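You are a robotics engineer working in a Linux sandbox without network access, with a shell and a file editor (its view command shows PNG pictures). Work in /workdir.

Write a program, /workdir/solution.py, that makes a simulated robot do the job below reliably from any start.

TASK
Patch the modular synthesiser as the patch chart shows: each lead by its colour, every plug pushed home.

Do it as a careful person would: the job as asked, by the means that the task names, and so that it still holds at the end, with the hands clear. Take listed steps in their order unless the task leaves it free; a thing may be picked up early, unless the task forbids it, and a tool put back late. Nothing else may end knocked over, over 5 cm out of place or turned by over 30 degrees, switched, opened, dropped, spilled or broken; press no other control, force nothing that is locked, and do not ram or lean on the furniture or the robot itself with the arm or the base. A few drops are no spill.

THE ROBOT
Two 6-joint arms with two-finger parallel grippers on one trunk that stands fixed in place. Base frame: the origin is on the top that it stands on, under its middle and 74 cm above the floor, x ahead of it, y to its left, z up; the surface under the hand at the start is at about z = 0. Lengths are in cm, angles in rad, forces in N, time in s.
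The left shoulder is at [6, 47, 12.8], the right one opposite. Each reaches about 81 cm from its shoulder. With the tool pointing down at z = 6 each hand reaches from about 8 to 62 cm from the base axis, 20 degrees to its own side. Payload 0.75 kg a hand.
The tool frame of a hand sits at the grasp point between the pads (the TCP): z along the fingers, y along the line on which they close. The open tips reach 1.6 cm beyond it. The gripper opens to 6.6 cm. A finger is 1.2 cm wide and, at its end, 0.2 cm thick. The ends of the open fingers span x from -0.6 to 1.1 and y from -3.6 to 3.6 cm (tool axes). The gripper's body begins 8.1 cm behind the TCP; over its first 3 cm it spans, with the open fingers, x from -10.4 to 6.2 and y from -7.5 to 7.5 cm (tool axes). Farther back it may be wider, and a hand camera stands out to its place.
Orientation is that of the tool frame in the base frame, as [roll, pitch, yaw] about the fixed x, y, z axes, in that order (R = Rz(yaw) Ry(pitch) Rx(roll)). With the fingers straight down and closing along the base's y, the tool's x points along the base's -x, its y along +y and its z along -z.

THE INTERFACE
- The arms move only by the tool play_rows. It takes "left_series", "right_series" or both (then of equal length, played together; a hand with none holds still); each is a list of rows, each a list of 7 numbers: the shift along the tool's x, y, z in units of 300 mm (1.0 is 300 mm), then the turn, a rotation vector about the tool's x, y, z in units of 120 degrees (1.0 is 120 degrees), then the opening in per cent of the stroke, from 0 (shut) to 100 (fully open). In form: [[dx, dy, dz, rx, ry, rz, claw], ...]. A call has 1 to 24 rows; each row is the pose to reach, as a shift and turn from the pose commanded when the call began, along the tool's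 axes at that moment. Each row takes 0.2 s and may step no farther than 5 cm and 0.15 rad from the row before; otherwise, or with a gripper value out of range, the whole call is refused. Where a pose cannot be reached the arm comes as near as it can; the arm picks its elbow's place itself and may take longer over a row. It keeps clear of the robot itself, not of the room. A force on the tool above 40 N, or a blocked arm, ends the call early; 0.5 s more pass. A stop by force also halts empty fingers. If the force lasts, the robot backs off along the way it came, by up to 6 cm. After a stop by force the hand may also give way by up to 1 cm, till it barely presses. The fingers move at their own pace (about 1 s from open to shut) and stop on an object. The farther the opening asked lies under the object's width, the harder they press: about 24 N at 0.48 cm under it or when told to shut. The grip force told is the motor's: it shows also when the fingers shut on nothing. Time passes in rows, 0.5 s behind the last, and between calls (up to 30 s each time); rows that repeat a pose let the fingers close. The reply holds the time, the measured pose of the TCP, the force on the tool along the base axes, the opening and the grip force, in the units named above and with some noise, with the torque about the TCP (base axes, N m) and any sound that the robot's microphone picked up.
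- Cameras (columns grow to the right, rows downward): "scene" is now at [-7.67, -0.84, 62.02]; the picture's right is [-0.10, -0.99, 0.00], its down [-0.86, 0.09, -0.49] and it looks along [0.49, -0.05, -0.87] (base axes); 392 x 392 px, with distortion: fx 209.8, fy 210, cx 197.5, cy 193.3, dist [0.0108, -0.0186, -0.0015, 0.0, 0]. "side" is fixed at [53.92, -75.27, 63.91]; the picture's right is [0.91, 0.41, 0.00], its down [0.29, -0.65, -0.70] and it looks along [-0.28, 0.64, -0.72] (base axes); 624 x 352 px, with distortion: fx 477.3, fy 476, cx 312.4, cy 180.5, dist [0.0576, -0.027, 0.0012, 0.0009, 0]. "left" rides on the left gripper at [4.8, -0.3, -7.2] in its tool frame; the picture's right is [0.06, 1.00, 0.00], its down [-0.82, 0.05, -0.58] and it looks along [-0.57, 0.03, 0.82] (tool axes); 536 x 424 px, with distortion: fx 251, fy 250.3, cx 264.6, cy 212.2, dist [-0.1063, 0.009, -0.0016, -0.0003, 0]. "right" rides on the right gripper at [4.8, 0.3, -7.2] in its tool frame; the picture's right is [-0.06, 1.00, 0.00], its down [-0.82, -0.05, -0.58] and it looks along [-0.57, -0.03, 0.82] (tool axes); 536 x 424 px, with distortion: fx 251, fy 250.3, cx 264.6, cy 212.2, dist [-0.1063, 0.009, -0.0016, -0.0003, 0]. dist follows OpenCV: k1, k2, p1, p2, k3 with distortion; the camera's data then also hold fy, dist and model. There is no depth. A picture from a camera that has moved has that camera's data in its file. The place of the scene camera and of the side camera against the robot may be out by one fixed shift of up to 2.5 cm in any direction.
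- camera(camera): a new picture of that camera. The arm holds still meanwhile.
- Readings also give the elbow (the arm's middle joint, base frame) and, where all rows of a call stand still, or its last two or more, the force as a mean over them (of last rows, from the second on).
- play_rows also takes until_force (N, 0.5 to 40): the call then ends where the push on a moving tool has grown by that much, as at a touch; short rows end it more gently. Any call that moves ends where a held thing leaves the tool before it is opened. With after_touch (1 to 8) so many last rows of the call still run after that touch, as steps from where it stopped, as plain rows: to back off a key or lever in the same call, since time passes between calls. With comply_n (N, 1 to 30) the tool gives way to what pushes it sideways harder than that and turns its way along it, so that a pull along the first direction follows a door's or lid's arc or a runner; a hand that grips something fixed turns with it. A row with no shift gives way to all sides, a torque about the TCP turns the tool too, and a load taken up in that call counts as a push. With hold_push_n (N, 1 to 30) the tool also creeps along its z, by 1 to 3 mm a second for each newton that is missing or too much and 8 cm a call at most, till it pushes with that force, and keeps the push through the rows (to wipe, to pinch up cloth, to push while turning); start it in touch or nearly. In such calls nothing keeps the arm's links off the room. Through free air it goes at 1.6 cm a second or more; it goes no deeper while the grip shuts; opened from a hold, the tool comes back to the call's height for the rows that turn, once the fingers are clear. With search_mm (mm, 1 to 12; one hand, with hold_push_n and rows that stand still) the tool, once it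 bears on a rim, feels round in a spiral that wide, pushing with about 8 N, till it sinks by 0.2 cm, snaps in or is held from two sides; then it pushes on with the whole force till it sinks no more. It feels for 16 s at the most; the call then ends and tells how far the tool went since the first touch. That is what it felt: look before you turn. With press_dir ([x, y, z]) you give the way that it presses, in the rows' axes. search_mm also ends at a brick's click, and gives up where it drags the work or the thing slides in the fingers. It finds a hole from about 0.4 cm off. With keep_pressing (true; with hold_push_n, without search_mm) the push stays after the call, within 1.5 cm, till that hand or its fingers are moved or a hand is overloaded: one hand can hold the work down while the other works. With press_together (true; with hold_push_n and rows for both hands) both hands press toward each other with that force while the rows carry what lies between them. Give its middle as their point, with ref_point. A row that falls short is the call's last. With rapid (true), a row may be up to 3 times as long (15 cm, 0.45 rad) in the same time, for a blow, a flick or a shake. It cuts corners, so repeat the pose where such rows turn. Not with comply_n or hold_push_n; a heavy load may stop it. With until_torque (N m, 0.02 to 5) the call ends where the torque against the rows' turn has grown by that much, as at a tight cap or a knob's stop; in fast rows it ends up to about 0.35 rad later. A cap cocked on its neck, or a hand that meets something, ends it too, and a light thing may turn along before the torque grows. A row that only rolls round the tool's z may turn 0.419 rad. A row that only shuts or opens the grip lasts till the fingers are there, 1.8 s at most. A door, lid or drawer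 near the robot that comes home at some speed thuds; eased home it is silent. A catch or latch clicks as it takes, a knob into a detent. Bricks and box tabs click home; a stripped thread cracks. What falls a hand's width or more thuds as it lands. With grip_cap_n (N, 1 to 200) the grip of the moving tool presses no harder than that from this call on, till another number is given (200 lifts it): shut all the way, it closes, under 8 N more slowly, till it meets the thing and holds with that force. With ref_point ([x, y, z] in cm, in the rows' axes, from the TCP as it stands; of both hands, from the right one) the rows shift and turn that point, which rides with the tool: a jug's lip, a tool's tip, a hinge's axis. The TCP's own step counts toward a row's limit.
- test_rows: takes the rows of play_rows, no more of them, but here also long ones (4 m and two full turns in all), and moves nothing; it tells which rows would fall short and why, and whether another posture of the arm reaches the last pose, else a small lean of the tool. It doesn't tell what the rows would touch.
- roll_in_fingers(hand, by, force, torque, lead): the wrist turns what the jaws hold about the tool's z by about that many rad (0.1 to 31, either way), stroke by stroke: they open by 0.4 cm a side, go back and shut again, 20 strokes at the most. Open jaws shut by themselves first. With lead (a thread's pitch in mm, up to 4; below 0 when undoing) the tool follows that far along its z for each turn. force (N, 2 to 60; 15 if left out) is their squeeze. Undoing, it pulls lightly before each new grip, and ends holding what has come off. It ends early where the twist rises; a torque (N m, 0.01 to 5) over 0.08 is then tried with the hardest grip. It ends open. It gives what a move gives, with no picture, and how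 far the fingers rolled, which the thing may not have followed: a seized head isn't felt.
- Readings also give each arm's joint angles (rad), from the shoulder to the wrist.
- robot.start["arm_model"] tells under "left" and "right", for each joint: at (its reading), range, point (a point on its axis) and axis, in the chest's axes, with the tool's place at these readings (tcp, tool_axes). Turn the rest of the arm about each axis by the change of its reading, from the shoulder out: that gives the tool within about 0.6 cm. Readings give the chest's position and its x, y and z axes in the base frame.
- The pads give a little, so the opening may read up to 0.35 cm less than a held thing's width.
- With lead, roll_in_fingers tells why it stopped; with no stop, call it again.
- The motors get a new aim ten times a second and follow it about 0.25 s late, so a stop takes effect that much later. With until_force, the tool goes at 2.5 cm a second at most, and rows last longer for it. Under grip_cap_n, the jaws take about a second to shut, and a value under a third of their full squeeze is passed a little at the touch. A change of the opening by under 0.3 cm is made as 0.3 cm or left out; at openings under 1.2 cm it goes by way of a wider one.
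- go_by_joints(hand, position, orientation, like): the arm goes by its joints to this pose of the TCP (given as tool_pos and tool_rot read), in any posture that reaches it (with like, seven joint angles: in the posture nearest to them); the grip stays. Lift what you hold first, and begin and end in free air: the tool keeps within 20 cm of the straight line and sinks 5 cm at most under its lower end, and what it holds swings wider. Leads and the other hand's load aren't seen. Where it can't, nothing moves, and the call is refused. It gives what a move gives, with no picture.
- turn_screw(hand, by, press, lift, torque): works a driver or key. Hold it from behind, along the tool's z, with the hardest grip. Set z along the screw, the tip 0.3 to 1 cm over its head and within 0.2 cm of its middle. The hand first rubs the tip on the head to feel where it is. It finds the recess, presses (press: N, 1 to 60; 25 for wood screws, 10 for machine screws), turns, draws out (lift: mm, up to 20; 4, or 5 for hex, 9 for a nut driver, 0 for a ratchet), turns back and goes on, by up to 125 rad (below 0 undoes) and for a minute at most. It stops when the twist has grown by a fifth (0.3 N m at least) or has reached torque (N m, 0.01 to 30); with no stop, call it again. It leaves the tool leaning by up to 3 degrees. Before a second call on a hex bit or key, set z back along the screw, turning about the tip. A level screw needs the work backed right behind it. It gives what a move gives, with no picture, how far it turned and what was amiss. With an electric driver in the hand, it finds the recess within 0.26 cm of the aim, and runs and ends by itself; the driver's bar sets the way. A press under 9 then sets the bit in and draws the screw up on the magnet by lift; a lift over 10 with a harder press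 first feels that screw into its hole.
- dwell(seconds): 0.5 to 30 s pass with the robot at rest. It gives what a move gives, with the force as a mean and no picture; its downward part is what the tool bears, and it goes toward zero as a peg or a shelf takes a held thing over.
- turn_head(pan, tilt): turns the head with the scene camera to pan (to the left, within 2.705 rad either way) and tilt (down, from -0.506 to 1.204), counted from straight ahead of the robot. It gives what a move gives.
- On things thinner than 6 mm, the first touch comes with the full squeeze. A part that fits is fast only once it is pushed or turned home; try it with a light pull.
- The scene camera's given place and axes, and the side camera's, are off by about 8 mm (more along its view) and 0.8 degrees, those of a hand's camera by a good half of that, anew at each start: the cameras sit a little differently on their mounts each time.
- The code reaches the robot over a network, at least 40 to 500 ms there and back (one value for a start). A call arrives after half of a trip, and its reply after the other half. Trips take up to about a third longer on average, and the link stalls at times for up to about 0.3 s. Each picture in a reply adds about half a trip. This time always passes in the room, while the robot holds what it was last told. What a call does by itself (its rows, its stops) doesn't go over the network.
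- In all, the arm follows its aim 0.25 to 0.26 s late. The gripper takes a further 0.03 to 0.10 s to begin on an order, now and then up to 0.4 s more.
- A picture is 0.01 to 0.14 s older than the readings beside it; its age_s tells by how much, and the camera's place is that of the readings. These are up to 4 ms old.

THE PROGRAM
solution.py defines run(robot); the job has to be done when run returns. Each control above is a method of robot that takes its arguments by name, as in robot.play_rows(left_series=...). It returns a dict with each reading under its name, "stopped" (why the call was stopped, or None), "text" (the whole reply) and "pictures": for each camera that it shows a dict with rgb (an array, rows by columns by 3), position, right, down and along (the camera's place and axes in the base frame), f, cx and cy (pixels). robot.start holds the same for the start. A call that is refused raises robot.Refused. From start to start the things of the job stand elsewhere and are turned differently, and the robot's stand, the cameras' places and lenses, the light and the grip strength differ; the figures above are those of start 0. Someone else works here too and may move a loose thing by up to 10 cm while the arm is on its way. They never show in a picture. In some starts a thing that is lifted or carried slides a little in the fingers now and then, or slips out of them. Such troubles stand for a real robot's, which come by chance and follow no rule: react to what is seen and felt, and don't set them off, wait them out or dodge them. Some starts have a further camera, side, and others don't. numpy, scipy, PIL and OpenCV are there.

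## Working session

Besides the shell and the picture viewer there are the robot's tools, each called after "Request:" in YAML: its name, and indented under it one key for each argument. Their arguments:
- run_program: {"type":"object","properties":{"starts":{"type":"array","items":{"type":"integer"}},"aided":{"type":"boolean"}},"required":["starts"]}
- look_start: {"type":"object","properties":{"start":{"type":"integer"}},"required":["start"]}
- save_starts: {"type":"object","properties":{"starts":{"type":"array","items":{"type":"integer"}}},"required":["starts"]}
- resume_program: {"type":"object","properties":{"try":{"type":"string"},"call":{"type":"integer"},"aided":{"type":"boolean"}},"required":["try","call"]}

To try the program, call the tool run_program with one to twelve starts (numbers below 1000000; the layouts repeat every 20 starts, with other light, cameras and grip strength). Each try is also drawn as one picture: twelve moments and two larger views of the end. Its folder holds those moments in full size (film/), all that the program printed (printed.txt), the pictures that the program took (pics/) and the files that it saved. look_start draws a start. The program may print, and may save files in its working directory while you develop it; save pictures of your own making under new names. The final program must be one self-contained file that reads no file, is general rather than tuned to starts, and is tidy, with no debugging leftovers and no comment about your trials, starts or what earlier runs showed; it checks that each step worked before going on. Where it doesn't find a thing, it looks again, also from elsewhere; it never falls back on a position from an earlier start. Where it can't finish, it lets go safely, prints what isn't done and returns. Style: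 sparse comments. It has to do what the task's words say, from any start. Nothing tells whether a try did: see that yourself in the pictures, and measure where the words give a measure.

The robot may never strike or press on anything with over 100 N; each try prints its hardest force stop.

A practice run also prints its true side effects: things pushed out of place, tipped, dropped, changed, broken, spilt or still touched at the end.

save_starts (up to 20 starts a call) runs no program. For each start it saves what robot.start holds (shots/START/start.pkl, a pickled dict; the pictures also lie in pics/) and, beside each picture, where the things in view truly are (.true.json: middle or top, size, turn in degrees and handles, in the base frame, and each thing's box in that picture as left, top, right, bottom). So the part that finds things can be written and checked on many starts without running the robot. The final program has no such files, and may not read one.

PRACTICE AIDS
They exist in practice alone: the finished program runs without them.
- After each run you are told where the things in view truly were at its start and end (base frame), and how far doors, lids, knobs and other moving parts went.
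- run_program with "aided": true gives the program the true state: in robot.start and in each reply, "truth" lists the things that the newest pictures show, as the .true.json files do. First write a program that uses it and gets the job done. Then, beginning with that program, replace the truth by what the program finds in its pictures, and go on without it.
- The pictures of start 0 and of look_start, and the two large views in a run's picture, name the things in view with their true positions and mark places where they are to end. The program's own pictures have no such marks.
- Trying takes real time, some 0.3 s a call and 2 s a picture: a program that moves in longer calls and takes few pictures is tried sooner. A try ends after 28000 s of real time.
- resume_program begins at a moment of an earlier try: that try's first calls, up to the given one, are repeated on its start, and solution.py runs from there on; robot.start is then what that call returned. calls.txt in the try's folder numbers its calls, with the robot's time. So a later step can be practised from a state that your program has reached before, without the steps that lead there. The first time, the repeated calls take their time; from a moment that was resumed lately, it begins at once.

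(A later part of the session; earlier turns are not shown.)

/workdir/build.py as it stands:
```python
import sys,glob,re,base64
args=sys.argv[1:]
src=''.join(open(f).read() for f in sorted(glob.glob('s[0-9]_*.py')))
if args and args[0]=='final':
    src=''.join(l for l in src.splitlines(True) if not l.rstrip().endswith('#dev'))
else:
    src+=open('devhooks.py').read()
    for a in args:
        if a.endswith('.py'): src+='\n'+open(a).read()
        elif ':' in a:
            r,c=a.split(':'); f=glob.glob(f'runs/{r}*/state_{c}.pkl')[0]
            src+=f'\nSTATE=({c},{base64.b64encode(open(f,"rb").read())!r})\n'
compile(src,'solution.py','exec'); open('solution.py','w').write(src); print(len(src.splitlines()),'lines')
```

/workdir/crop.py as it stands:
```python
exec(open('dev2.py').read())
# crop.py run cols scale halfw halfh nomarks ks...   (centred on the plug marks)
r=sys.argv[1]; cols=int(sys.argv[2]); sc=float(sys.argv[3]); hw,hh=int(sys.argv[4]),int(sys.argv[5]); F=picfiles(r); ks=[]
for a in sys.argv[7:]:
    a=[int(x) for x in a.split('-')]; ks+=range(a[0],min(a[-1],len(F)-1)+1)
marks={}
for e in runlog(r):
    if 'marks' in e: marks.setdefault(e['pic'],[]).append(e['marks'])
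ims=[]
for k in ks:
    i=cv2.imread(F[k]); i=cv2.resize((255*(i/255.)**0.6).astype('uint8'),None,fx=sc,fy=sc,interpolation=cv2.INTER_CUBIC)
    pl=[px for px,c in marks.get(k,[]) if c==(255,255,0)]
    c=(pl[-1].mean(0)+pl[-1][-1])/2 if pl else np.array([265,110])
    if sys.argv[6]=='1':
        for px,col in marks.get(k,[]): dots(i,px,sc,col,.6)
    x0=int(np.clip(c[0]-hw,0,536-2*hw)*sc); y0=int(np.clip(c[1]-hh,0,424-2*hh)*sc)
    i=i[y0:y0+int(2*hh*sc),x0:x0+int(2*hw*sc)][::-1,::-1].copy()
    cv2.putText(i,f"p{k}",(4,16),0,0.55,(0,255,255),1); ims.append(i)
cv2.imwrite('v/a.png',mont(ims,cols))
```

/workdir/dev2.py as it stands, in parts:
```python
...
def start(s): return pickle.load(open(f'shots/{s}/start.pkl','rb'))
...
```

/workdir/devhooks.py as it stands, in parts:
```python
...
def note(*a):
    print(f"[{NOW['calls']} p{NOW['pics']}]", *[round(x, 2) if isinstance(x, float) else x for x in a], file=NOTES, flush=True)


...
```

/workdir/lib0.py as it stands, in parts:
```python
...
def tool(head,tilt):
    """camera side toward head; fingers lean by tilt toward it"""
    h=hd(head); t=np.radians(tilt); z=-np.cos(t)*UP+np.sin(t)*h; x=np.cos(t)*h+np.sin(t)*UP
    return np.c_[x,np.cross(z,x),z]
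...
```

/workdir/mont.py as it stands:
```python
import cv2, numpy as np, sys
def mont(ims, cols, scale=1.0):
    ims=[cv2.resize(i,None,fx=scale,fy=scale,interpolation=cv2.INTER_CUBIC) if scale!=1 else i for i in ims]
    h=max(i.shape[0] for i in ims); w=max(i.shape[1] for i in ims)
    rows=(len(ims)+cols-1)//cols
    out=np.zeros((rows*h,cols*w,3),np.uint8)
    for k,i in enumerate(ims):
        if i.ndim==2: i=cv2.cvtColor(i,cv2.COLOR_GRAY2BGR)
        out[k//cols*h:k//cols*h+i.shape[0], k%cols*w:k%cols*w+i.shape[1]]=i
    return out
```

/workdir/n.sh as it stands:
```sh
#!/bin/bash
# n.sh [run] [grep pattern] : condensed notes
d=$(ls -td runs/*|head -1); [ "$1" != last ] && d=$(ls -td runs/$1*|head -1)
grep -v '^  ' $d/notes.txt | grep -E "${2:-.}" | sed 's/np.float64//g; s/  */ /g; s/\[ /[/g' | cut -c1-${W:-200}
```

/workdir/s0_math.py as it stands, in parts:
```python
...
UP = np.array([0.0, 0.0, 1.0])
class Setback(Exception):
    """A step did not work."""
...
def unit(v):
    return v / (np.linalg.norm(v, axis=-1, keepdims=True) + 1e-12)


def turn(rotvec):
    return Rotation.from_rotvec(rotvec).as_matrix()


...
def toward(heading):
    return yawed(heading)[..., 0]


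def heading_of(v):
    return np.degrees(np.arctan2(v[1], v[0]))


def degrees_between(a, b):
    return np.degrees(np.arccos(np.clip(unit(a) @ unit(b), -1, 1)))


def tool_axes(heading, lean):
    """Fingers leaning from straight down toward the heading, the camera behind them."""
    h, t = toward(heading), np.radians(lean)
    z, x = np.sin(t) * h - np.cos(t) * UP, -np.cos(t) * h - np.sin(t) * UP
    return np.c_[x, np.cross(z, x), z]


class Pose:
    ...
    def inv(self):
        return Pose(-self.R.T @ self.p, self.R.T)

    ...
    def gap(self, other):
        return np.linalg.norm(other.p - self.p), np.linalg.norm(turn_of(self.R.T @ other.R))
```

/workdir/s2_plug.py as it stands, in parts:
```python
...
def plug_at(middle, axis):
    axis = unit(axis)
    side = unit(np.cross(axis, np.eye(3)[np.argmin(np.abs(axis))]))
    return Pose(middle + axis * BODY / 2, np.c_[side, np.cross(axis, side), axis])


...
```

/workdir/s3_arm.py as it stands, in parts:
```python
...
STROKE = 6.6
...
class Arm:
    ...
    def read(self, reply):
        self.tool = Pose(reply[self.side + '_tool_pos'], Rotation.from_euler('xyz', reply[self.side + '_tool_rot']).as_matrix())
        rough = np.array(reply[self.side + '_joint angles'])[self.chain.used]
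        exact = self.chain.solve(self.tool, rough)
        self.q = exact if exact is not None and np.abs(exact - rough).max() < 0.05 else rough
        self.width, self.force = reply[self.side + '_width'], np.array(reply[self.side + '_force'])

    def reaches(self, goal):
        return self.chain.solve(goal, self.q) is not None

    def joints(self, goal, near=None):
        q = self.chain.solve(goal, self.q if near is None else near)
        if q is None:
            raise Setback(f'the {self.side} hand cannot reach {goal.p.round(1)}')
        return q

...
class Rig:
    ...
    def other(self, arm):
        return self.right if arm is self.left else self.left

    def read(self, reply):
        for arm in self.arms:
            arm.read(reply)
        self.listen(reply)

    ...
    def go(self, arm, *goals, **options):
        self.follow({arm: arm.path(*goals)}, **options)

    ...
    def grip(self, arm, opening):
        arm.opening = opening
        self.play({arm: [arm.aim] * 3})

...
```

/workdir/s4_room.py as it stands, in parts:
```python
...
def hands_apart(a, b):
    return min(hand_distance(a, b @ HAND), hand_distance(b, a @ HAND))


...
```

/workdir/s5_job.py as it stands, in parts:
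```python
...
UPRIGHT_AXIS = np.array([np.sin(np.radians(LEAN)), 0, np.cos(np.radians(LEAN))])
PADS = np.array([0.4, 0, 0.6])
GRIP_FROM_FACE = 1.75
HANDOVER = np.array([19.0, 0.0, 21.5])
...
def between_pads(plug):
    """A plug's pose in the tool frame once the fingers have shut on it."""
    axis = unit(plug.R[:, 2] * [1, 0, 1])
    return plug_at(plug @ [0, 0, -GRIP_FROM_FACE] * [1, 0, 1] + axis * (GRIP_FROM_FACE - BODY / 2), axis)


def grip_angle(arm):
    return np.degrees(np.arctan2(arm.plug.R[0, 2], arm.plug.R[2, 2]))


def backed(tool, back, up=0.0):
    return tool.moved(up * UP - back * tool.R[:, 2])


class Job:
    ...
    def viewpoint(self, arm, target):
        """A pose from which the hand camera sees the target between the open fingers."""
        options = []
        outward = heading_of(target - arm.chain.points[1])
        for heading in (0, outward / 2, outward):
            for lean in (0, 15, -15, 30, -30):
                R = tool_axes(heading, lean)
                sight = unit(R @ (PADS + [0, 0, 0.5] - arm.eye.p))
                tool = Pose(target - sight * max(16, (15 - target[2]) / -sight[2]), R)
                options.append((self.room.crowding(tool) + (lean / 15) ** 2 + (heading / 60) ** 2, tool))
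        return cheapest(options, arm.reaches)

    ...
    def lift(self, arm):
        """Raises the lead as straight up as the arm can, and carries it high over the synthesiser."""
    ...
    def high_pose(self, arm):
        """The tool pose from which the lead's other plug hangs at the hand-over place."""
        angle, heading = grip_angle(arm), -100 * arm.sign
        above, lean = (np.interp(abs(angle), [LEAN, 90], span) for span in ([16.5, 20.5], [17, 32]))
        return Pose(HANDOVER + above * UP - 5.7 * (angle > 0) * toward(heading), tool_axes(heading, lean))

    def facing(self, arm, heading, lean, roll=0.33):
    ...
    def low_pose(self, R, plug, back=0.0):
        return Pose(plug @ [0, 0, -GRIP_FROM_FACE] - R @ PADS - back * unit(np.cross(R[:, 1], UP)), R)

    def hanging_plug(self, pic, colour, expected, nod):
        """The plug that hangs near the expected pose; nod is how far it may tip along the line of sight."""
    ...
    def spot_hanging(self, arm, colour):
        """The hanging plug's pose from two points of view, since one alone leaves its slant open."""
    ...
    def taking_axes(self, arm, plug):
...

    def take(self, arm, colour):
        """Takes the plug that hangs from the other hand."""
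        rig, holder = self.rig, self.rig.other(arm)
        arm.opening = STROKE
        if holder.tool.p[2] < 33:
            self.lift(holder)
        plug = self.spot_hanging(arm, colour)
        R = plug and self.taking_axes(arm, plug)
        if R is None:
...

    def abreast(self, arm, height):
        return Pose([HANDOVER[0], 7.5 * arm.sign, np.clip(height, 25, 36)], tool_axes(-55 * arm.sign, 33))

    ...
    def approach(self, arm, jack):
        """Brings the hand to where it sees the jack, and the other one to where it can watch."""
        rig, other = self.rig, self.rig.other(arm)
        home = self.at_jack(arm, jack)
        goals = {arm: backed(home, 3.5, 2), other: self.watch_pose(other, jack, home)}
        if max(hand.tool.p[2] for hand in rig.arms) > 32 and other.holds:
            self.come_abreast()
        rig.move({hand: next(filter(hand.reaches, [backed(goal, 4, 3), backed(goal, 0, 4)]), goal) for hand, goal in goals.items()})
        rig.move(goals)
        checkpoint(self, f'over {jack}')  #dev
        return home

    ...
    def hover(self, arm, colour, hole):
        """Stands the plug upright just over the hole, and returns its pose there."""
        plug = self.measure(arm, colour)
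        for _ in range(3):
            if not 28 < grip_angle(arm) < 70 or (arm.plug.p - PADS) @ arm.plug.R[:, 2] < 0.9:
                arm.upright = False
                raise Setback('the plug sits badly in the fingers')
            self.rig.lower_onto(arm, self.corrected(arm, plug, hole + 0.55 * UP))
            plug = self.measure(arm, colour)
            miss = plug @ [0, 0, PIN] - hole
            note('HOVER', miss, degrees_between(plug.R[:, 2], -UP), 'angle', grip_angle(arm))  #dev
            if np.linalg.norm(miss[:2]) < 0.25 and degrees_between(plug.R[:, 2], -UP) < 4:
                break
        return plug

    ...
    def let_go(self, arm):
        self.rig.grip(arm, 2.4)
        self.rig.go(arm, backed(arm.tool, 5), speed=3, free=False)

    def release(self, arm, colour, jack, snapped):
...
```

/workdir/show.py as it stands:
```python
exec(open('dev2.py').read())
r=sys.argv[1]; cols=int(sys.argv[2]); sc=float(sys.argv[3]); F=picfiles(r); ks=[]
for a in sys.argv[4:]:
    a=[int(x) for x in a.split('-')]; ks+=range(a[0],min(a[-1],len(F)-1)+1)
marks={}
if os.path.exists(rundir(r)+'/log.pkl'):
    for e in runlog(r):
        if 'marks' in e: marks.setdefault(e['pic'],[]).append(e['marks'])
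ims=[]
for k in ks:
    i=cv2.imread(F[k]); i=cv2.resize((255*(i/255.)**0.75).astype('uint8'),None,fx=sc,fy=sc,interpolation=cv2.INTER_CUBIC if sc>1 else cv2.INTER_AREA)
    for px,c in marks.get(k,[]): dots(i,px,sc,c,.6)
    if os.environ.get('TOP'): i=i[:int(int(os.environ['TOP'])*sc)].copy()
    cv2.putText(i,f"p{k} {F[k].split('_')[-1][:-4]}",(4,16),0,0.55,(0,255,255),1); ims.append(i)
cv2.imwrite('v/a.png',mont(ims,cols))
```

View /workdir/runs/022_start0/film.png

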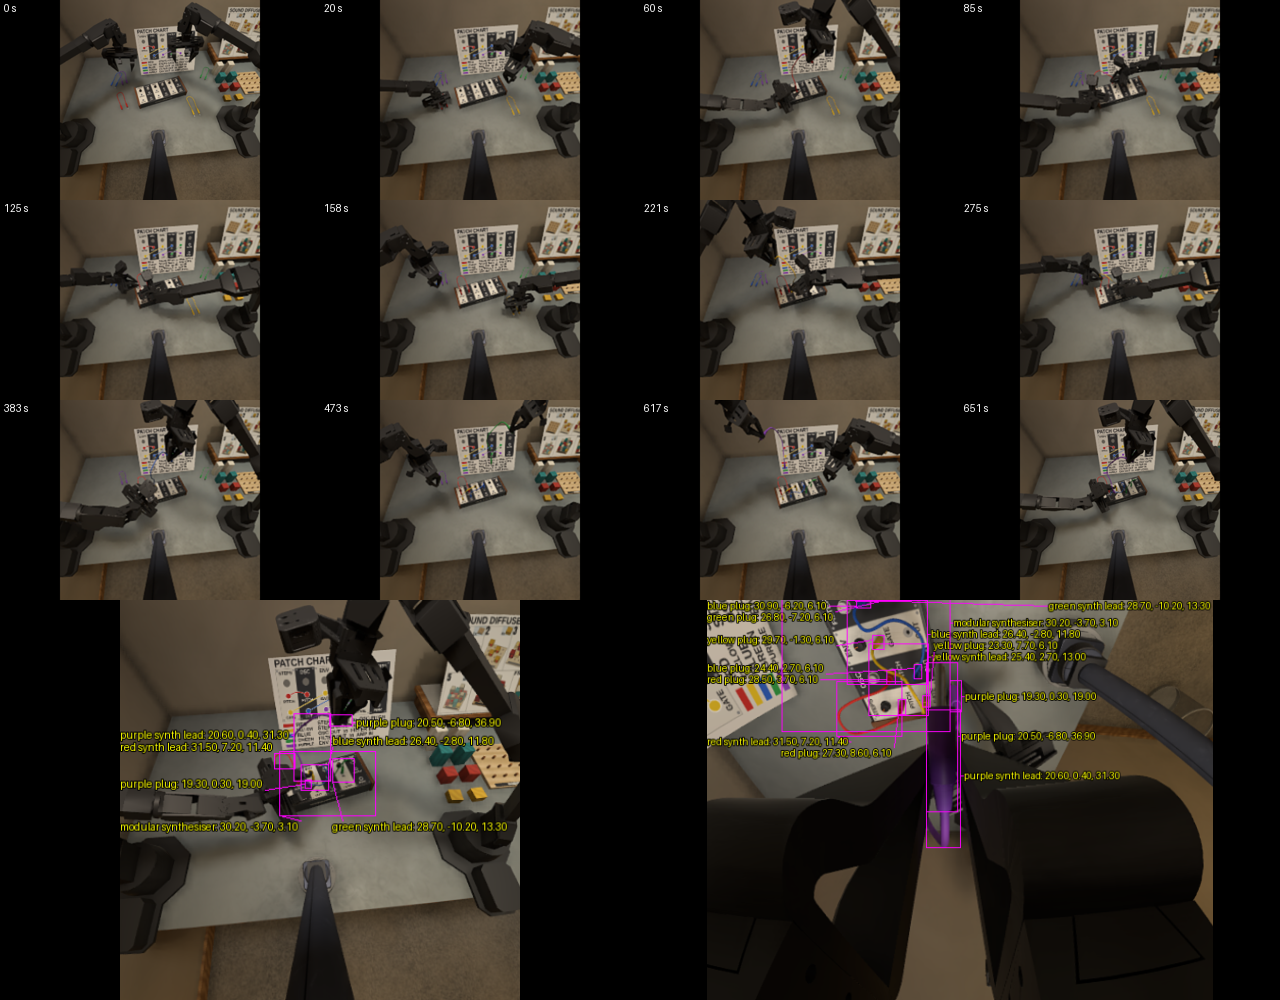

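```bash
cd /workdir && python3 - <<'EOF'
s=open('s5_job.py').read()
def rep(a,b,n=1):
    global s
    assert s.count(a)>=1,a
    s=s.replace(a,b)
def block(a,b,new):
    global s
    i=s.index(a); j=s.index(b,i) if b else len(s)
    s=s[:i]+new+s[j:]
rep("PADS = np.array([0.4, 0, 0.6])","PADS = np.array([0.45, 0, 0.9])")
rep("sight = unit(R @ (PADS + [0, 0, 0.5] - arm.eye.p))","sight = unit(R @ (PADS - arm.eye.p))")
rep('''        return Pose(HANDOVER + above * UP - 5.7 * (angle > 0) * toward(heading), tool_axes(heading, lean))
''','''        place = HANDOVER + above * UP - 5.7 * (angle > 0) * toward(heading)
        return arm.first_reached([Pose(place, tool_axes(heading, lean + more)) for more in (0, 5, 10, 15, 20)])
''')
block("    def take(self","    def abreast(",'''    def close_in(self, arm, colour, plug, R, short):
        """Brings the open pads round the hanging plug; returns its pose and the tool's axes."""
        rig, holder = self.rig, self.rig.other(arm)
        for look in range(3):
            goal = self.low_pose(R, plug, short)
            note('take', *arm.tool.gap(goal), hands_apart(goal, holder.tool))  #dev
            if hands_apart(goal, holder.tool) < 1 or not holder.holds:
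                raise Setback('the hanging plug has got away')
            rig.go(arm, goal, speed=2)
            plug = self.hanging_plug(rig.look(arm), colour, plug, 0.015) or plug
            if short > 2 or arm.tool.gap(self.low_pose(R, plug, short))[0] < 0.35:
                break
            # A plug that gives way is being pushed along by its cable: lean the hand back from it.
            leaning = turn(-0.11 * R[:, 1]) @ R
            if not look and (self.low_pose(R, plug, short).p - goal.p) @ R[:, 2] > 0.45 and arm.reaches(self.low_pose(leaning, plug, short)):
                note('leaning back')  #dev
                R = leaning
        return plug, R

    def take(self, arm, colour):
        """Takes the plug that hangs from the other hand."""
        rig, holder = self.rig, self.rig.other(arm)
        arm.opening = STROKE
        if holder.tool.p[2] < 33:
            self.lift(holder)
        plug = self.spot_hanging(arm, colour)
        R = plug and self.taking_axes(arm, plug)
        if R is None:
            raise Setback('no plug hangs where it can be taken')
        note('axes', heading_of(R[:, 2]), degrees_between(R[:, 2], -UP), plug.R[:, 2] @ R)  #dev
        arm.opening = 3.2
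        plug, R = self.close_in(arm, colour, plug, R, 3)
        for short in (0.25, 0.7):
            plug, R = self.close_in(arm, colour, plug, R, short)
            rig.grip(arm, 0)
            arm.plug, arm.upright = between_pads(arm.tool.inv() @ plug), True
            note('taken', arm.width, arm.plug.p, grip_angle(arm))  #dev
            if arm.width > 0.7:
                return
            behind_pads = arm.width > 0.42
            rig.grip(arm, 3.2)
            if not behind_pads:
                break
        raise Setback('the hanging plug was missed')

''')
rep('''        self.rig.go(arm, backed(arm.tool, 5), speed=3, free=False)
''','''        clear = arm.first_reached([backed(arm.tool, back, up) for back, up in ((5, 0), (3, 2), (1, 3), (0, 0))])
        self.rig.go(arm, clear, speed=3, free=False)
''')
rep("{hand: next(filter(hand.reaches, [backed(goal, 4, 3), backed(goal, 0, 4)]), goal) for hand, goal in goals.items()}","{hand: hand.first_reached([backed(goal, 4, 3), backed(goal, 0, 4), goal]) for hand, goal in goals.items()}")
rep("@ arm.plug.R[:, 2] < 0.9:","@ arm.plug.R[:, 2] < 0.95:")
open('s5_job.py','w').write(s)
s=open('s3_arm.py').read()
rep('''    def joints(self, goal''','''    def first_reached(self, goals):
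        return next(filter(self.reaches, goals), goals[0])

    def joints(self, goal''')
open('s3_arm.py','w').write(s)
EOF
cat > t17.py <<'EOF'
exec(open('dev2.py').read())
for st in (0,1,5):
  class R: start=start(st)
  job=Job(R)
  for arm in job.rig.arms:
    o=''
    for a in (-120,-110,-100,-90,-80,-70,-60,15,30,40,50,60,70,80,90,100,110,120):
        arm.plug=plug_at(PADS,np.array([np.sin(np.radians(a)),0,np.cos(np.radians(a))]))
        t=job.high_pose(arm); o+=f' {a}:{degrees_between(t.R[:,2],-UP):.0f}{"" if arm.reaches(t) else "X"}'
    print(st,arm.side,o)
EOF
python3 t17.py; python3 build.py
```

```text
0 left  -120:37 -110:37 -100:37 -90:37 -80:33 -70:30 -60:26 15:17 30:17 40:17 50:17 60:21 70:25 80:28 90:32 100:32 110:32 120:32
0 right  -120:37 -110:37 -100:37 -90:37 -80:33 -70:30 -60:26 15:17 30:17 40:17 50:17 60:21 70:25 80:28 90:32 100:32 110:32 120:32
1 left  -120:37 -110:37 -100:37 -90:37 -80:33 -70:30 -60:26 15:17 30:17 40:17 50:17 60:21 70:25 80:28 90:32 100:32 110:32 120:32
1 right  -120:37 -110:37 -100:37 -90:37 -80:33 -70:30 -60:26 15:17 30:17 40:17 50:17 60:21 70:25 80:28 90:32 100:32 110:32 120:32
5 left  -120:37 -110:37 -100:37 -90:37 -80:33 -70:30 -60:26 15:17 30:17 40:17 50:17 60:21 70:25 80:28 90:32 100:32 110:32 120:32
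5 right  -120:37 -110:37 -100:37 -90:37 -80:33 -70:30 -60:26 15:17 30:17 40:17 50:17 60:21 70:25 80:28 90:32 100:32 110:32 120:32
1627 lines
```

Request:
run_program:
  starts: [40,41,42,43,44,45]
  aided: true

```text
start 40: the program ran to its end; ended at 907 s after 641 calls; force stops 0; side effects: none; picture: runs/024_start40/film.png
truly, at the start (base frame, cm): red synth lead middle [29.1, 23.5, 0.2]; red plug middle [21.3, 22.4, 0.5], turned 112.0 degrees; red plug middle [22.6, 19.0, 0.5], turned 112.0 degrees; yellow synth lead middle [21.3, -23.7, 0.2]; yellow plug middle [13.4, -23.0, 0.5], turned 98.0 degrees; yellow plug middle [13.9, -26.6, 0.5], turned 98.0 degrees; blue synth lead middle [48.4, 27.8, 0.2]; blue plug middle [41.3, 31.3, 0.5], turned 77.0 degrees; blue plug middle [40.5, 27.8, 0.5], turned 76.0 degrees; green synth lead middle [47.9, -41.6, 0.2]; green plug middle [42.3, -36.0, 0.5], turned 58.0 degrees; green plug middle [40.4, -39.0, 0.5], turned 58.0 degrees; purple synth lead middle [49.4, 23.9, 0.4]; purple plug middle [41.4, 23.4, 0.5], turned 105.0 degrees; purple plug middle [42.5, 20.4, 0.5], turned 104.0 degrees; modular synthesiser middle [30.2, -3.7, 3.1], turned -77.0 degrees
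truly, at the end (base frame, cm): red synth lead middle [28.2, 8.5, 12.8]; red plug middle [27.2, 8.5, 6.1], turned 115.0 degrees; red plug middle [28.4, 3.6, 6.1], turned 106.0 degrees; yellow synth lead middle [24.8, 1.2, 9.4]; yellow plug middle [29.6, -1.3, 6.1], turned 163.0 degrees; yellow plug middle [23.1, 7.5, 6.1], turned 6.0 degrees; blue synth lead middle [26.1, -2.7, 9.0]; blue plug middle [30.9, -6.3, 6.1], turned 179.0 degrees; blue plug middle [24.4, 2.6, 6.1], turned 34.0 degrees; green synth lead middle [28.2, -10.6, 8.7]; green plug middle [32.1, -11.2, 6.1], turned 157.0 degrees; green plug middle [26.8, -7.3, 6.1], turned -2.0 degrees; purple synth lead middle [29.8, -6.7, 11.9]; purple plug middle [25.6, -2.4, 6.1], turned 123.0 degrees; purple plug middle [28.0, -12.2, 6.1], turned 61.0 degrees; teal block middle [37.1, -47.8, 3.8], turned -93.0 degrees
Setback: the plug does not go in.
Setback: the plug sits badly in the fingers.
Setback: the plug is not in its jack.
All leads are patched.

start 41: the program ran to its end; ended at 749 s after 492 calls; force stops 0; side effects: synth purple lead a is still touched; synth purple lead b is still touched; picture: runs/024_start41/film.png
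truly, at the start (base frame, cm): red synth lead middle [40.8, 23.0, 0.2]; red plug middle [33.0, 21.4, 0.5], turned 115.0 degrees; red plug middle [34.6, 18.1, 0.5], turned 115.0 degrees; yellow synth lead middle [19.8, -18.8, 0.2]; yellow plug middle [12.2, -20.9, 0.5], turned 119.0 degrees; yellow plug middle [13.9, -24.1, 0.5], turned 119.0 degrees; blue synth lead middle [32.4, 20.8, 0.6]; blue plug middle [24.9, 22.9, 0.5], turned 86.0 degrees; blue plug middle [24.6, 19.3, 0.5], turned 86.0 degrees; green synth lead middle [47.2, -33.1, 0.2]; green plug middle [42.7, -29.3, 0.5], turned 73.0 degrees; green plug middle [41.6, -32.7, 0.5], turned 73.0 degrees; purple synth lead middle [57.2, 17.1, 0.2]; purple plug middle [49.4, 18.1, 0.5], turned 96.0 degrees; purple plug middle [49.7, 14.5, 0.5], turned 95.0 degrees; modular synthesiser middle [32.6, -3.9, 3.1], turned -102.0 degrees
truly, at the end (base frame, cm): red synth lead middle [38.4, 5.6, 10.6]; red plug middle [35.4, 9.2, 6.1], turned 74.0 degrees; yellow synth lead middle [34.7, 6.3, 10.7]; yellow plug middle [32.1, -0.4, 6.1], turned 45.0 degrees; yellow plug middle [31.5, 10.5, 6.1], turned 121.0 degrees; blue synth lead middle [30.6, -0.1, 13.2]; blue plug middle [29.8, 5.7, 6.1], turned 86.0 degrees; blue plug middle [30.5, -5.2, 6.1], turned 4.0 degrees; green synth lead middle [27.3, -7.9, 12.6]; green plug middle [26.5, -3.9, 6.1], turned 143.0 degrees; green plug middle [28.8, -10.0, 6.1], turned 32.0 degrees; purple synth lead middle [19.5, -1.4, 32.4]; purple plug middle [20.4, 5.2, 39.5], turned -6.0 degrees; purple plug middle [18.0, -0.6, 19.8], turned 118.0 degrees; modular synthesiser middle [31.2, -2.8, 3.1], turned -109.0 degrees
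Setback: no plug hangs where it can be taken.
Setback: the hanging plug was missed.
Setback: no plug hangs where it can be taken.
Setback: no plug hangs where it can be taken.
Setback: the held plug is not made out.
Setback: the hanging plug was missed.
Setback: the hanging plug was missed.
RuntimeError: too many setbacks

start 42: the program ran to its end; ended at 1121 s after 667 calls; force stops 0; side effects: none; picture: runs/024_start42/film.png
truly, at the start (base frame, cm): red synth lead middle [21.6, 19.2, 0.2]; red plug middle [13.7, 18.0, 0.5], turned 113.0 degrees; red plug middle [15.1, 14.7, 0.5], turned 112.0 degrees; yellow synth lead middle [16.0, -14.4, 0.2]; yellow plug middle [8.7, -17.4, 0.5], turned 126.0 degrees; yellow plug middle [10.8, -20.4, 0.5], turned 126.0 degrees; blue synth lead middle [50.0, 28.0, 0.2]; blue plug middle [42.4, 30.0, 0.5], turned 89.0 degrees; blue plug middle [42.3, 26.4, 0.5], turned 89.0 degrees; green synth lead middle [45.5, -28.7, 0.2]; green plug middle [38.4, -25.8, 0.5], turned 112.0 degrees; green plug middle [39.7, -29.1, 0.5], turned 112.0 degrees; purple synth lead middle [52.3, 22.5, 0.2]; purple plug middle [44.4, 23.0, 0.5], turned 99.0 degrees; purple plug middle [45.0, 19.5, 0.5], turned 99.0 degrees; modular synthesiser middle [33.7, -1.2, 3.1], turned -94.0 degrees
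truly, at the end (base frame, cm): red synth lead middle [38.3, 8.6, 11.0]; red plug middle [34.7, 11.4, 6.1], turned 113.0 degrees; red plug middle [34.4, 6.3, 6.1], turned 78.0 degrees; yellow synth lead middle [32.7, 6.5, 13.3]; yellow plug middle [30.5, 11.7, 6.1], turned 93.0 degrees; yellow plug middle [34.1, 1.3, 6.1], turned 78.0 degrees; blue synth lead middle [29.8, 1.5, 8.6]; blue plug middle [33.7, -3.8, 6.1], turned 175.0 degrees; blue plug middle [30.2, 6.6, 6.1], turned 17.0 degrees; green synth lead middle [34.6, -5.5, 11.0]; green plug middle [29.6, -3.5, 6.1], turned 6.0 degrees; green plug middle [33.4, -8.9, 6.1], turned 148.0 degrees; purple synth lead middle [34.1, -3.4, 11.0]; purple plug middle [29.9, 1.5, 6.1], turned 91.0 degrees; purple plug middle [29.3, -7.9, 6.6], turned 103.0 degrees; modular synthesiser middle [33.8, -1.3, 3.1], turned -94.0 degrees
Setback: the held plug is not made out.
Setback: the plug sits badly in the fingers.
Setback: the plug is not home.
Setback: the plug is not home.
Setback: the plug is not home.
Setback: the plug is not home.
Setback: the plug is not home.
RuntimeError: too many setbacks

start 43: the program ran to its end; ended at 917 s after 600 calls; force stops 0; side effects: none; picture: runs/024_start43/film.png
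truly, at the start (base frame, cm): red synth lead middle [25.3, 21.8, 0.2]; red plug middle [17.6, 23.7, 0.5], turned 89.0 degrees; red plug middle [17.6, 20.1, 0.5], turned 89.0 degrees; yellow synth lead middle [20.4, -15.6, 0.2]; yellow plug middle [12.5, -15.8, 0.5], turned 104.0 degrees; yellow plug middle [13.4, -19.3, 0.5], turned 104.0 degrees; blue synth lead middle [49.5, 27.3, 0.2]; blue plug middle [41.6, 27.9, 0.5], turned 99.0 degrees; blue plug middle [42.2, 24.3, 0.5], turned 99.0 degrees; green synth lead middle [34.3, -34.1, 0.2]; green plug middle [26.4, -34.1, 0.5], turned 103.0 degrees; green plug middle [27.2, -37.6, 0.5], turned 103.0 degrees; purple synth lead middle [54.6, 18.7, 0.2]; purple plug middle [46.8, 19.7, 0.5], turned 96.0 degrees; purple plug middle [47.2, 16.1, 0.5], turned 96.0 degrees; modular synthesiser middle [31.7, -1.9, 3.1], turned -80.0 degrees
truly, at the end (base frame, cm): red synth lead middle [30.1, 9.9, 12.8]; red plug middle [30.5, 5.6, 6.1], turned -139.0 degrees; red plug middle [29.7, 10.6, 6.1], turned 27.0 degrees; yellow synth lead middle [28.5, 5.0, 13.2]; yellow plug middle [31.4, 0.6, 6.1], turned 151.0 degrees; yellow plug middle [25.5, 9.9, 6.1], turned 11.0 degrees; blue synth lead middle [29.7, 0.0, 13.4]; blue plug middle [26.4, 4.9, 6.1], turned 97.0 degrees; blue plug middle [32.3, -4.4, 6.1], turned 91.0 degrees; green synth lead middle [32.3, -6.8, 13.3]; green plug middle [28.1, -5.1, 6.1], turned 117.0 degrees; green plug middle [33.1, -9.4, 6.1], turned 72.0 degrees; purple synth lead middle [29.7, -4.7, 13.1]; purple plug middle [27.3, -0.1, 6.1], turned 98.0 degrees; purple plug middle [29.0, -10.1, 6.1], turned 94.0 degrees; teal block middle [37.1, -47.8, 3.8], turned -93.0 degrees
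Setback: the plug sits badly in the fingers.
Setback: the hanging plug was missed.
All leads are patched.

start 44: the program ran to its end; ended at 886 s after 594 calls; force stops 0; side effects: none; picture: runs/024_start44/film.png
truly, at the start (base frame, cm): red synth lead middle [24.7, 7.5, 0.2]; red plug middle [19.1, 13.1, 0.5], turned 59.0 degrees; red plug middle [17.2, 10.0, 0.5], turned 59.0 degrees; yellow synth lead middle [16.6, -20.0, 0.2]; yellow plug middle [10.6, -14.9, 0.5], turned 62.0 degrees; yellow plug middle [8.9, -18.1, 0.5], turned 62.0 degrees; blue synth lead middle [49.4, 27.9, 0.2]; blue plug middle [41.5, 28.9, 0.5], turned 96.0 degrees; blue plug middle [41.9, 25.3, 0.5], turned 96.0 degrees; green synth lead middle [42.7, -33.5, 0.2]; green plug middle [34.9, -32.1, 0.5], turned 93.0 degrees; green plug middle [35.1, -35.7, 0.5], turned 93.0 degrees; purple synth lead middle [56.6, 13.9, 0.2]; purple plug middle [50.2, 18.5, 0.5], turned 68.0 degrees; purple plug middle [48.8, 15.2, 0.5], turned 68.0 degrees; modular synthesiser middle [32.4, -3.7, 3.1], turned -97.0 degrees
truly, at the end (base frame, cm): red synth lead middle [32.5, 5.6, 13.2]; red plug middle [33.5, 3.9, 6.1], turned -173.0 degrees; red plug middle [34.1, 8.9, 6.1], turned 59.0 degrees; yellow synth lead middle [34.4, 4.5, 11.8]; yellow plug middle [29.9, 9.4, 6.1], turned 85.0 degrees; yellow plug middle [32.9, -1.2, 6.1], turned 77.0 degrees; blue synth lead middle [29.2, -2.3, 11.0]; blue plug middle [32.2, -6.2, 6.1], turned 171.0 degrees; blue plug middle [29.3, 4.4, 6.1], turned 4.0 degrees; green synth lead middle [30.2, -8.1, 13.5]; green plug middle [31.6, -11.2, 6.1], turned 117.0 degrees; green plug middle [28.1, -5.7, 6.1], turned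 8.0 degrees; purple synth lead middle [29.1, -5.3, 13.2]; purple plug middle [28.7, -0.6, 6.1], turned 96.0 degrees; purple plug middle [27.4, -10.7, 6.1], turned 72.0 degrees; teal block middle [37.1, -47.8, 3.8], turned -93.0 degrees
Setback: the hanging plug was missed.
Setback: the plug is not home.
All leads are patched.

start 45: the program ran to its end; ended at 898 s after 574 calls; force stops 0; side effects: none; picture: runs/024_start45/film.png
truly, at the start (base frame, cm): red synth lead middle [21.6, 13.9, 0.2]; red plug middle [13.8, 12.2, 0.5], turned 116.0 degrees; red plug middle [15.4, 9.0, 0.5], turned 116.0 degrees; yellow synth lead middle [24.5, -20.8, 0.2]; yellow plug middle [16.9, -19.0, 0.5], turned 89.0 degrees; yellow plug middle [16.8, -22.6, 0.5], turned 89.0 degrees; blue synth lead middle [44.3, 25.5, 0.2]; blue plug middle [38.2, 30.7, 0.5], turned 63.0 degrees; blue plug middle [36.6, 27.5, 0.5], turned 63.0 degrees; green synth lead middle [31.0, -27.5, 0.2]; green plug middle [23.4, -29.6, 0.5], turned 118.0 degrees; green plug middle [25.1, -32.8, 0.5], turned 118.0 degrees; purple synth lead middle [58.7, 20.7, 0.2]; purple plug middle [50.9, 21.7, 0.5], turned 96.0 degrees; purple plug middle [51.2, 18.1, 0.5], turned 96.0 degrees; modular synthesiser middle [36.1, -2.7, 3.1], turned -86.0 degrees
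truly, at the end (base frame, cm): red synth lead middle [39.3, 6.8, 11.2]; red plug middle [35.5, 9.9, 6.1], turned 111.0 degrees; red plug middle [35.8, 4.8, 6.1], turned 38.0 degrees; yellow synth lead middle [32.6, 4.4, 13.0]; yellow plug middle [36.1, -0.2, 6.1], turned 165.0 degrees; yellow plug middle [31.3, 9.7, 6.1], turned -10.0 degrees; blue synth lead middle [33.8, -0.7, 13.3]; blue plug middle [36.5, -5.3, 6.1], turned -131.0 degrees; blue plug middle [31.6, 4.6, 6.1], turned 13.0 degrees; green synth lead middle [37.0, -7.2, 12.7]; green plug middle [32.3, -5.6, 6.1], turned 84.0 degrees; green plug middle [36.8, -10.4, 6.1], turned 80.0 degrees; purple synth lead middle [33.9, -5.3, 13.0]; purple plug middle [31.9, -0.5, 6.1], turned 119.0 degrees; purple plug middle [32.6, -10.6, 6.1], turned 79.0 degrees; teal block middle [37.1, -47.8, 3.8], turned -93.0 degrees
Setback: the plug is not in its jack.
All leads are patched.
```

```bash
cd /workdir; ls -ltd --time-style=full-iso runs/* | head -6; for d in runs/024*; do echo == $d; grep -E 'SETB|NO SNAP|Error|real time|leaning' $d/notes.txt | cut -c1-140; done
```

```text
drwxr-xr-x 4 agent agent 4096 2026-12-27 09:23:32.398331114 +0000 runs/024_start42
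drwxr-xr-x 4 agent agent 4096 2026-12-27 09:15:11.666307175 +0000 runs/024_start40
drwxr-xr-x 4 agent agent 4096 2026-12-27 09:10:22.594293356 +0000 runs/024_start43
drwxr-xr-x 4 agent agent 4096 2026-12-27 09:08:08.418286941 +0000 runs/024_start44
drwxr-xr-x 4 agent agent 4096 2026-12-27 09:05:37.130279709 +0000 runs/024_start45
drwxr-xr-x 4 agent agent 4096 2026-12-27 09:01:57.366269203 +0000 runs/024_start41
== runs/024_start40
[148 p45] NO SNAP [ 0.09  0.33 -0.07]
[344 p94] NO SNAP [ 0.09  0.2  -0.04]
[364 p100] NO SNAP [0.02 0.36 0.05]
[385 p106] NO SNAP [-0.14  0.19 -0.03]
[386 p106] SETBACK the plug does not go in
[527 p140] SETBACK the plug sits badly in the fingers
[552 p145] SETBACK the plug is not in its jack
[641 p167] t 906.7 real time 2251.91 cpu 33.96
== runs/024_start41
[113 p35] SETBACK no plug hangs where it can be taken
[138 p44] SETBACK the hanging plug was missed
[142 p46] SETBACK no plug hangs where it can be taken
[180 p58] SETBACK no plug hangs where it can be taken
[295 p92] SETBACK the held plug is not made out
[376 p114] leaning back
[480 p143] SETBACK the hanging plug was missed
[492 p148] SETBACK the hanging plug was missed
    raise RuntimeError('too many setbacks')
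RuntimeError: too many setbacks
[492 p148] t 748.8 real time 1482.76 cpu 28.66
== runs/024_start42
[328 p88] SETBACK the held plug is not made out
[483 p128] SETBACK the plug sits badly in the fingers
[539 p141] SETBACK the plug is not home
[572 p146] SETBACK the plug is not home
[605 p152] SETBACK the plug is not home
[638 p157] SETBACK the plug is not home
[667 p162] SETBACK the plug is not home
    raise RuntimeError('too many setbacks')
RuntimeError: too many setbacks
[667 p162] t 1120.6 real time 2759.8 cpu 35.94
== runs/024_start43
[97 p32] NO SNAP [0.01 0.49 0.02]
[106 p36] SETBACK the plug sits badly in the fingers
[135 p44] leaning back
[510 p146] SETBACK the hanging plug was missed
[600 p171] t 916.6 real time 1978.31 cpu 34.12
== runs/024_start44
[25 p12] leaning back
[335 p90] leaning back
[349 p95] SETBACK the hanging plug was missed
[467 p130] leaning back
[525 p145] NO SNAP [-0.1   0.29 -0.02]
[560 p153] NO SNAP [ 0.03 -0.05 -0.93]
[563 p154] SETBACK the plug is not home
[594 p161] t 886.0 real time 1846.66 cpu 31.34
== runs/024_start45
[123 p35] SETBACK the plug is not in its jack
[251 p71] leaning back
[323 p90] leaning back
[574 p153] t 897.8 real time 1698.34 cpu 31.0
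```

```bash
cd /workdir && W=150 ./n.sh 024_start42 '^\[(5[12-9][0-9]|60[0-5]) ' | grep -v -E 'panel|lowered' | head -90
```

```text
[511 p135] hanging 0.36 [19.3 0.17 20. ] [0.12 0.18 -0.98] 0.96 [([20.6, 6.3, 36.5], 40), ([19.2, -0.2, 19.9], 19)]
[511 p135] take 2.68 0.01 8.76
[513 p136] hanging 0.36 [19.36 0.11 20.09] [0.13 0.18 -0.98] 0.9 [([20.7, 6.2, 36.5], 40), ([19.2, -0.2, 19.9], 19)]
[514 p136] taken 0.73 [2. 0. 2.07] 49.54
[514 p136] CHECKPOINT purple t 872.2
[514 p136] watch [10.53 -1.78 9.75] 43.49 55.0
[518 p136] CHECKPOINT over (2, 1) t 882.3
[520 p138] plug [0.48, 0.44] in hand [2.07 0.06 1.85] [0.83 0. 0.55] face [-3.08 -6.91 4.61] axis [-0.08 -0.05] [([27.1, 2.2, 10.7], 5), ([27.3, -8.9,
[525 p140] plug [0.74, 0.26] in hand [2.04 0.04 1.86] [0.83 0.01 0.56] face [-2.37 -4.15 1.88] axis [-0. 0.01] [([29.7, 1.4, 8.0], 1), ([27.2, -9.0, 1
[525 p140] HOVER [0.17 -0.03 0.48] 0.84 angle 55.97
[526 p140] push [0.01 0.03 0.31] [-0.3 -0.7 1.9] 0.84
[527 p140] push [0.06 0.02 -0.02] [-0.3 -2.9 1.7] 0.84
[528 p140] push [0.08 -0.01 -0.14] [-1.6 2.9 4.8] 0.84
[529 p140] push [0.05 -0.04 -0.16] [-1.3 1.7 7.5] 0.84
[530 p140] stir [-0. -0.02 -0.46] [-1.4 0.6 4.9] 0.84
[531 p140] push [0.04 0.01 -0.5 ] [-3.2 0.7 7.7] 0.84
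[532 p140] push [0.09 0.02 -0.81] [0.5 0.2 7.1] 0.84
[533 p140] push [0.07 0.03 -0.93] [1.1 3.2 10.7] 0.84
[534 p140] push [0.07 -0.01 -1.04] [-1.1 4.9 13.2] 0.84
[535 p140] TEXT ['heard: snap']
[535 p140] push [0.06 0.02 -1.46] [1.1 1.9 13. ] 0.84
[539 p141] proud purple (2, 1) [((0.67), 0.66)]
[539 p141] SETBACK the plug is not home
[541 p141] CHECKPOINT purple t 913.0
[541 p141] watch [10.53 -1.78 9.75] 43.49 55.0
[543 p141] CHECKPOINT over (2, 1) t 917.0
[545 p143] proud purple (2, 1) [((0.17), 0.78), ((-0.04), 0.68)]
[548 p145] proud purple (2, 1) [((0.45), 0.64), ((-0.06), 0.74)]
[550 p145] regripped 0.84
[551 p145] push [0.05 -0.03 -1.47] [-4.6 8.8 6.5] 0.84
[552 p145] push [0.07 -0.01 -1.48] [-4.9 6.4 11.4] 0.84
[553 p145] push [0.09 -0.02 -1.47] [-3.9 7. 13.5] 0.84
[554 p145] stir [0.11 -0.06 -1.47] [-4.1 6. 14.1] 0.84
[555 p145] push [0.11 -0.03 -1.49] [-2.5 4.8 17.7] 0.84
[556 p145] stir [0.12 -0.03 -1.49] [-3.6 4.7 17.2] 0.84
[557 p145] push [0.15 -0.04 -1.48] [-2. 3.5 17.7] 0.84
[558 p145] stir [0.15 -0.03 -1.48] [-1.8 2.1 18.4] 0.84
[559 p145] push [0.15 -0.03 -1.48] [-1.7 4.3 21.5] 0.84
[560 p145] stir [0.1 -0.03 -1.51] [-1.7 4.6 21.8] 0.84
[561 p145] push [0.1 -0.02 -1.51] [0.2 1.6 24.7] 0.84
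[562 p145] stir [0.1 -0.01 -1.56] [-0.4 -0.2 23.6] 0.84
[563 p145] push [0.09 -0.01 -1.57] [1.4 -1.5 27.6] 0.84
[564 p145] stir [0.04 0.03 -1.65] [-0.3 1.6 27.3] 0.84
[565 p145] push [0.03 0.03 -1.67] [1.4 1.9 27.4] 0.84
[566 p145] stir [0.02 0.02 -1.79] [1.9 -0.7 27.1] 0.84
[567 p145] push [0.02 0.03 -1.8 ] [3.4 4.3 28. ] 0.84
[568 p145] stir [0. 0.06 -1.85] [1.3 1.6 29.6] 0.84
[572 p146] proud purple (2, 1) [((0.35), 0.78)]
[572 p146] SETBACK the plug is not home
[578 p147] synth 196 0.94 [33.54 -1.31 4.78]
[578 p147] chart 464 0.93 [49.13 -7.36 0.12]
[578 p147] CHECKPOINT purple t 975.1
[578 p147] watch [10.53 -1.78 9.75] 43.5 55.0
[580 p147] CHECKPOINT over (2, 1) t 983.9
[582 p149] proud purple (2, 1) [((0.11), 0.9), ((-0.01), 0.8)]
[585 p151] proud purple (2, 1) [((0.47), 0.74), ((-0.04), 0.76)]
[587 p151] regripped 0.84
[588 p151] push [0.04 -0.03 -1.45] [-5. 9.9 7.7] 0.84
[589 p151] push [0.04 -0.02 -1.44] [-4.3 7.1 10.9] 0.84
[590 p151] push [0.05 -0.02 -1.44] [-4.2 10.6 14.5] 0.84
[591 p151] stir [0.09 -0.06 -1.43] [-5.4 8.8 16.3] 0.84
[592 p151] push [0.09 -0.05 -1.44] [-3.5 5.1 16.5] 0.81
[593 p151] stir [0.09 -0.04 -1.45] [-2.5 3.9 16.2] 0.84
[594 p151] push [0.09 -0.03 -1.45] [-2.3 5.9 18.2] 0.84
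[595 p151] stir [0.09 -0.05 -1.46] [-2.9 5.9 20.4] 0.84
[596 p151] push [0.09 -0.04 -1.47] [-2.3 2.8 21.7] 0.84
[597 p151] stir [0.05 0. -1.49] [-2.8 3.2 22. ] 0.84
[598 p151] push [0.05 0.02 -1.52] [-1.4 4.6 25. ] 0.84
[599 p151] stir [0.03 0.01 -1.54] [-2. 3.5 24.4] 0.84
[600 p151] push [0.03 0.01 -1.55] [-2.1 5.2 27.1] 0.84
[601 p151] stir [0. 0.01 -1.6 ] [-1.6 4.3 27.4] 0.84
[605 p152] proud purple (2, 1) [((0.4), 0.78)]
[605 p152] SETBACK the plug is not home
```

```bash
cd /workdir && python3 crop.py 024_start42 5 3 60 60 1 141-146 && cp v/a.png v/b.png && python3 show.py 024_start42 3 1 141 144 145
```

```text
(no output)
```

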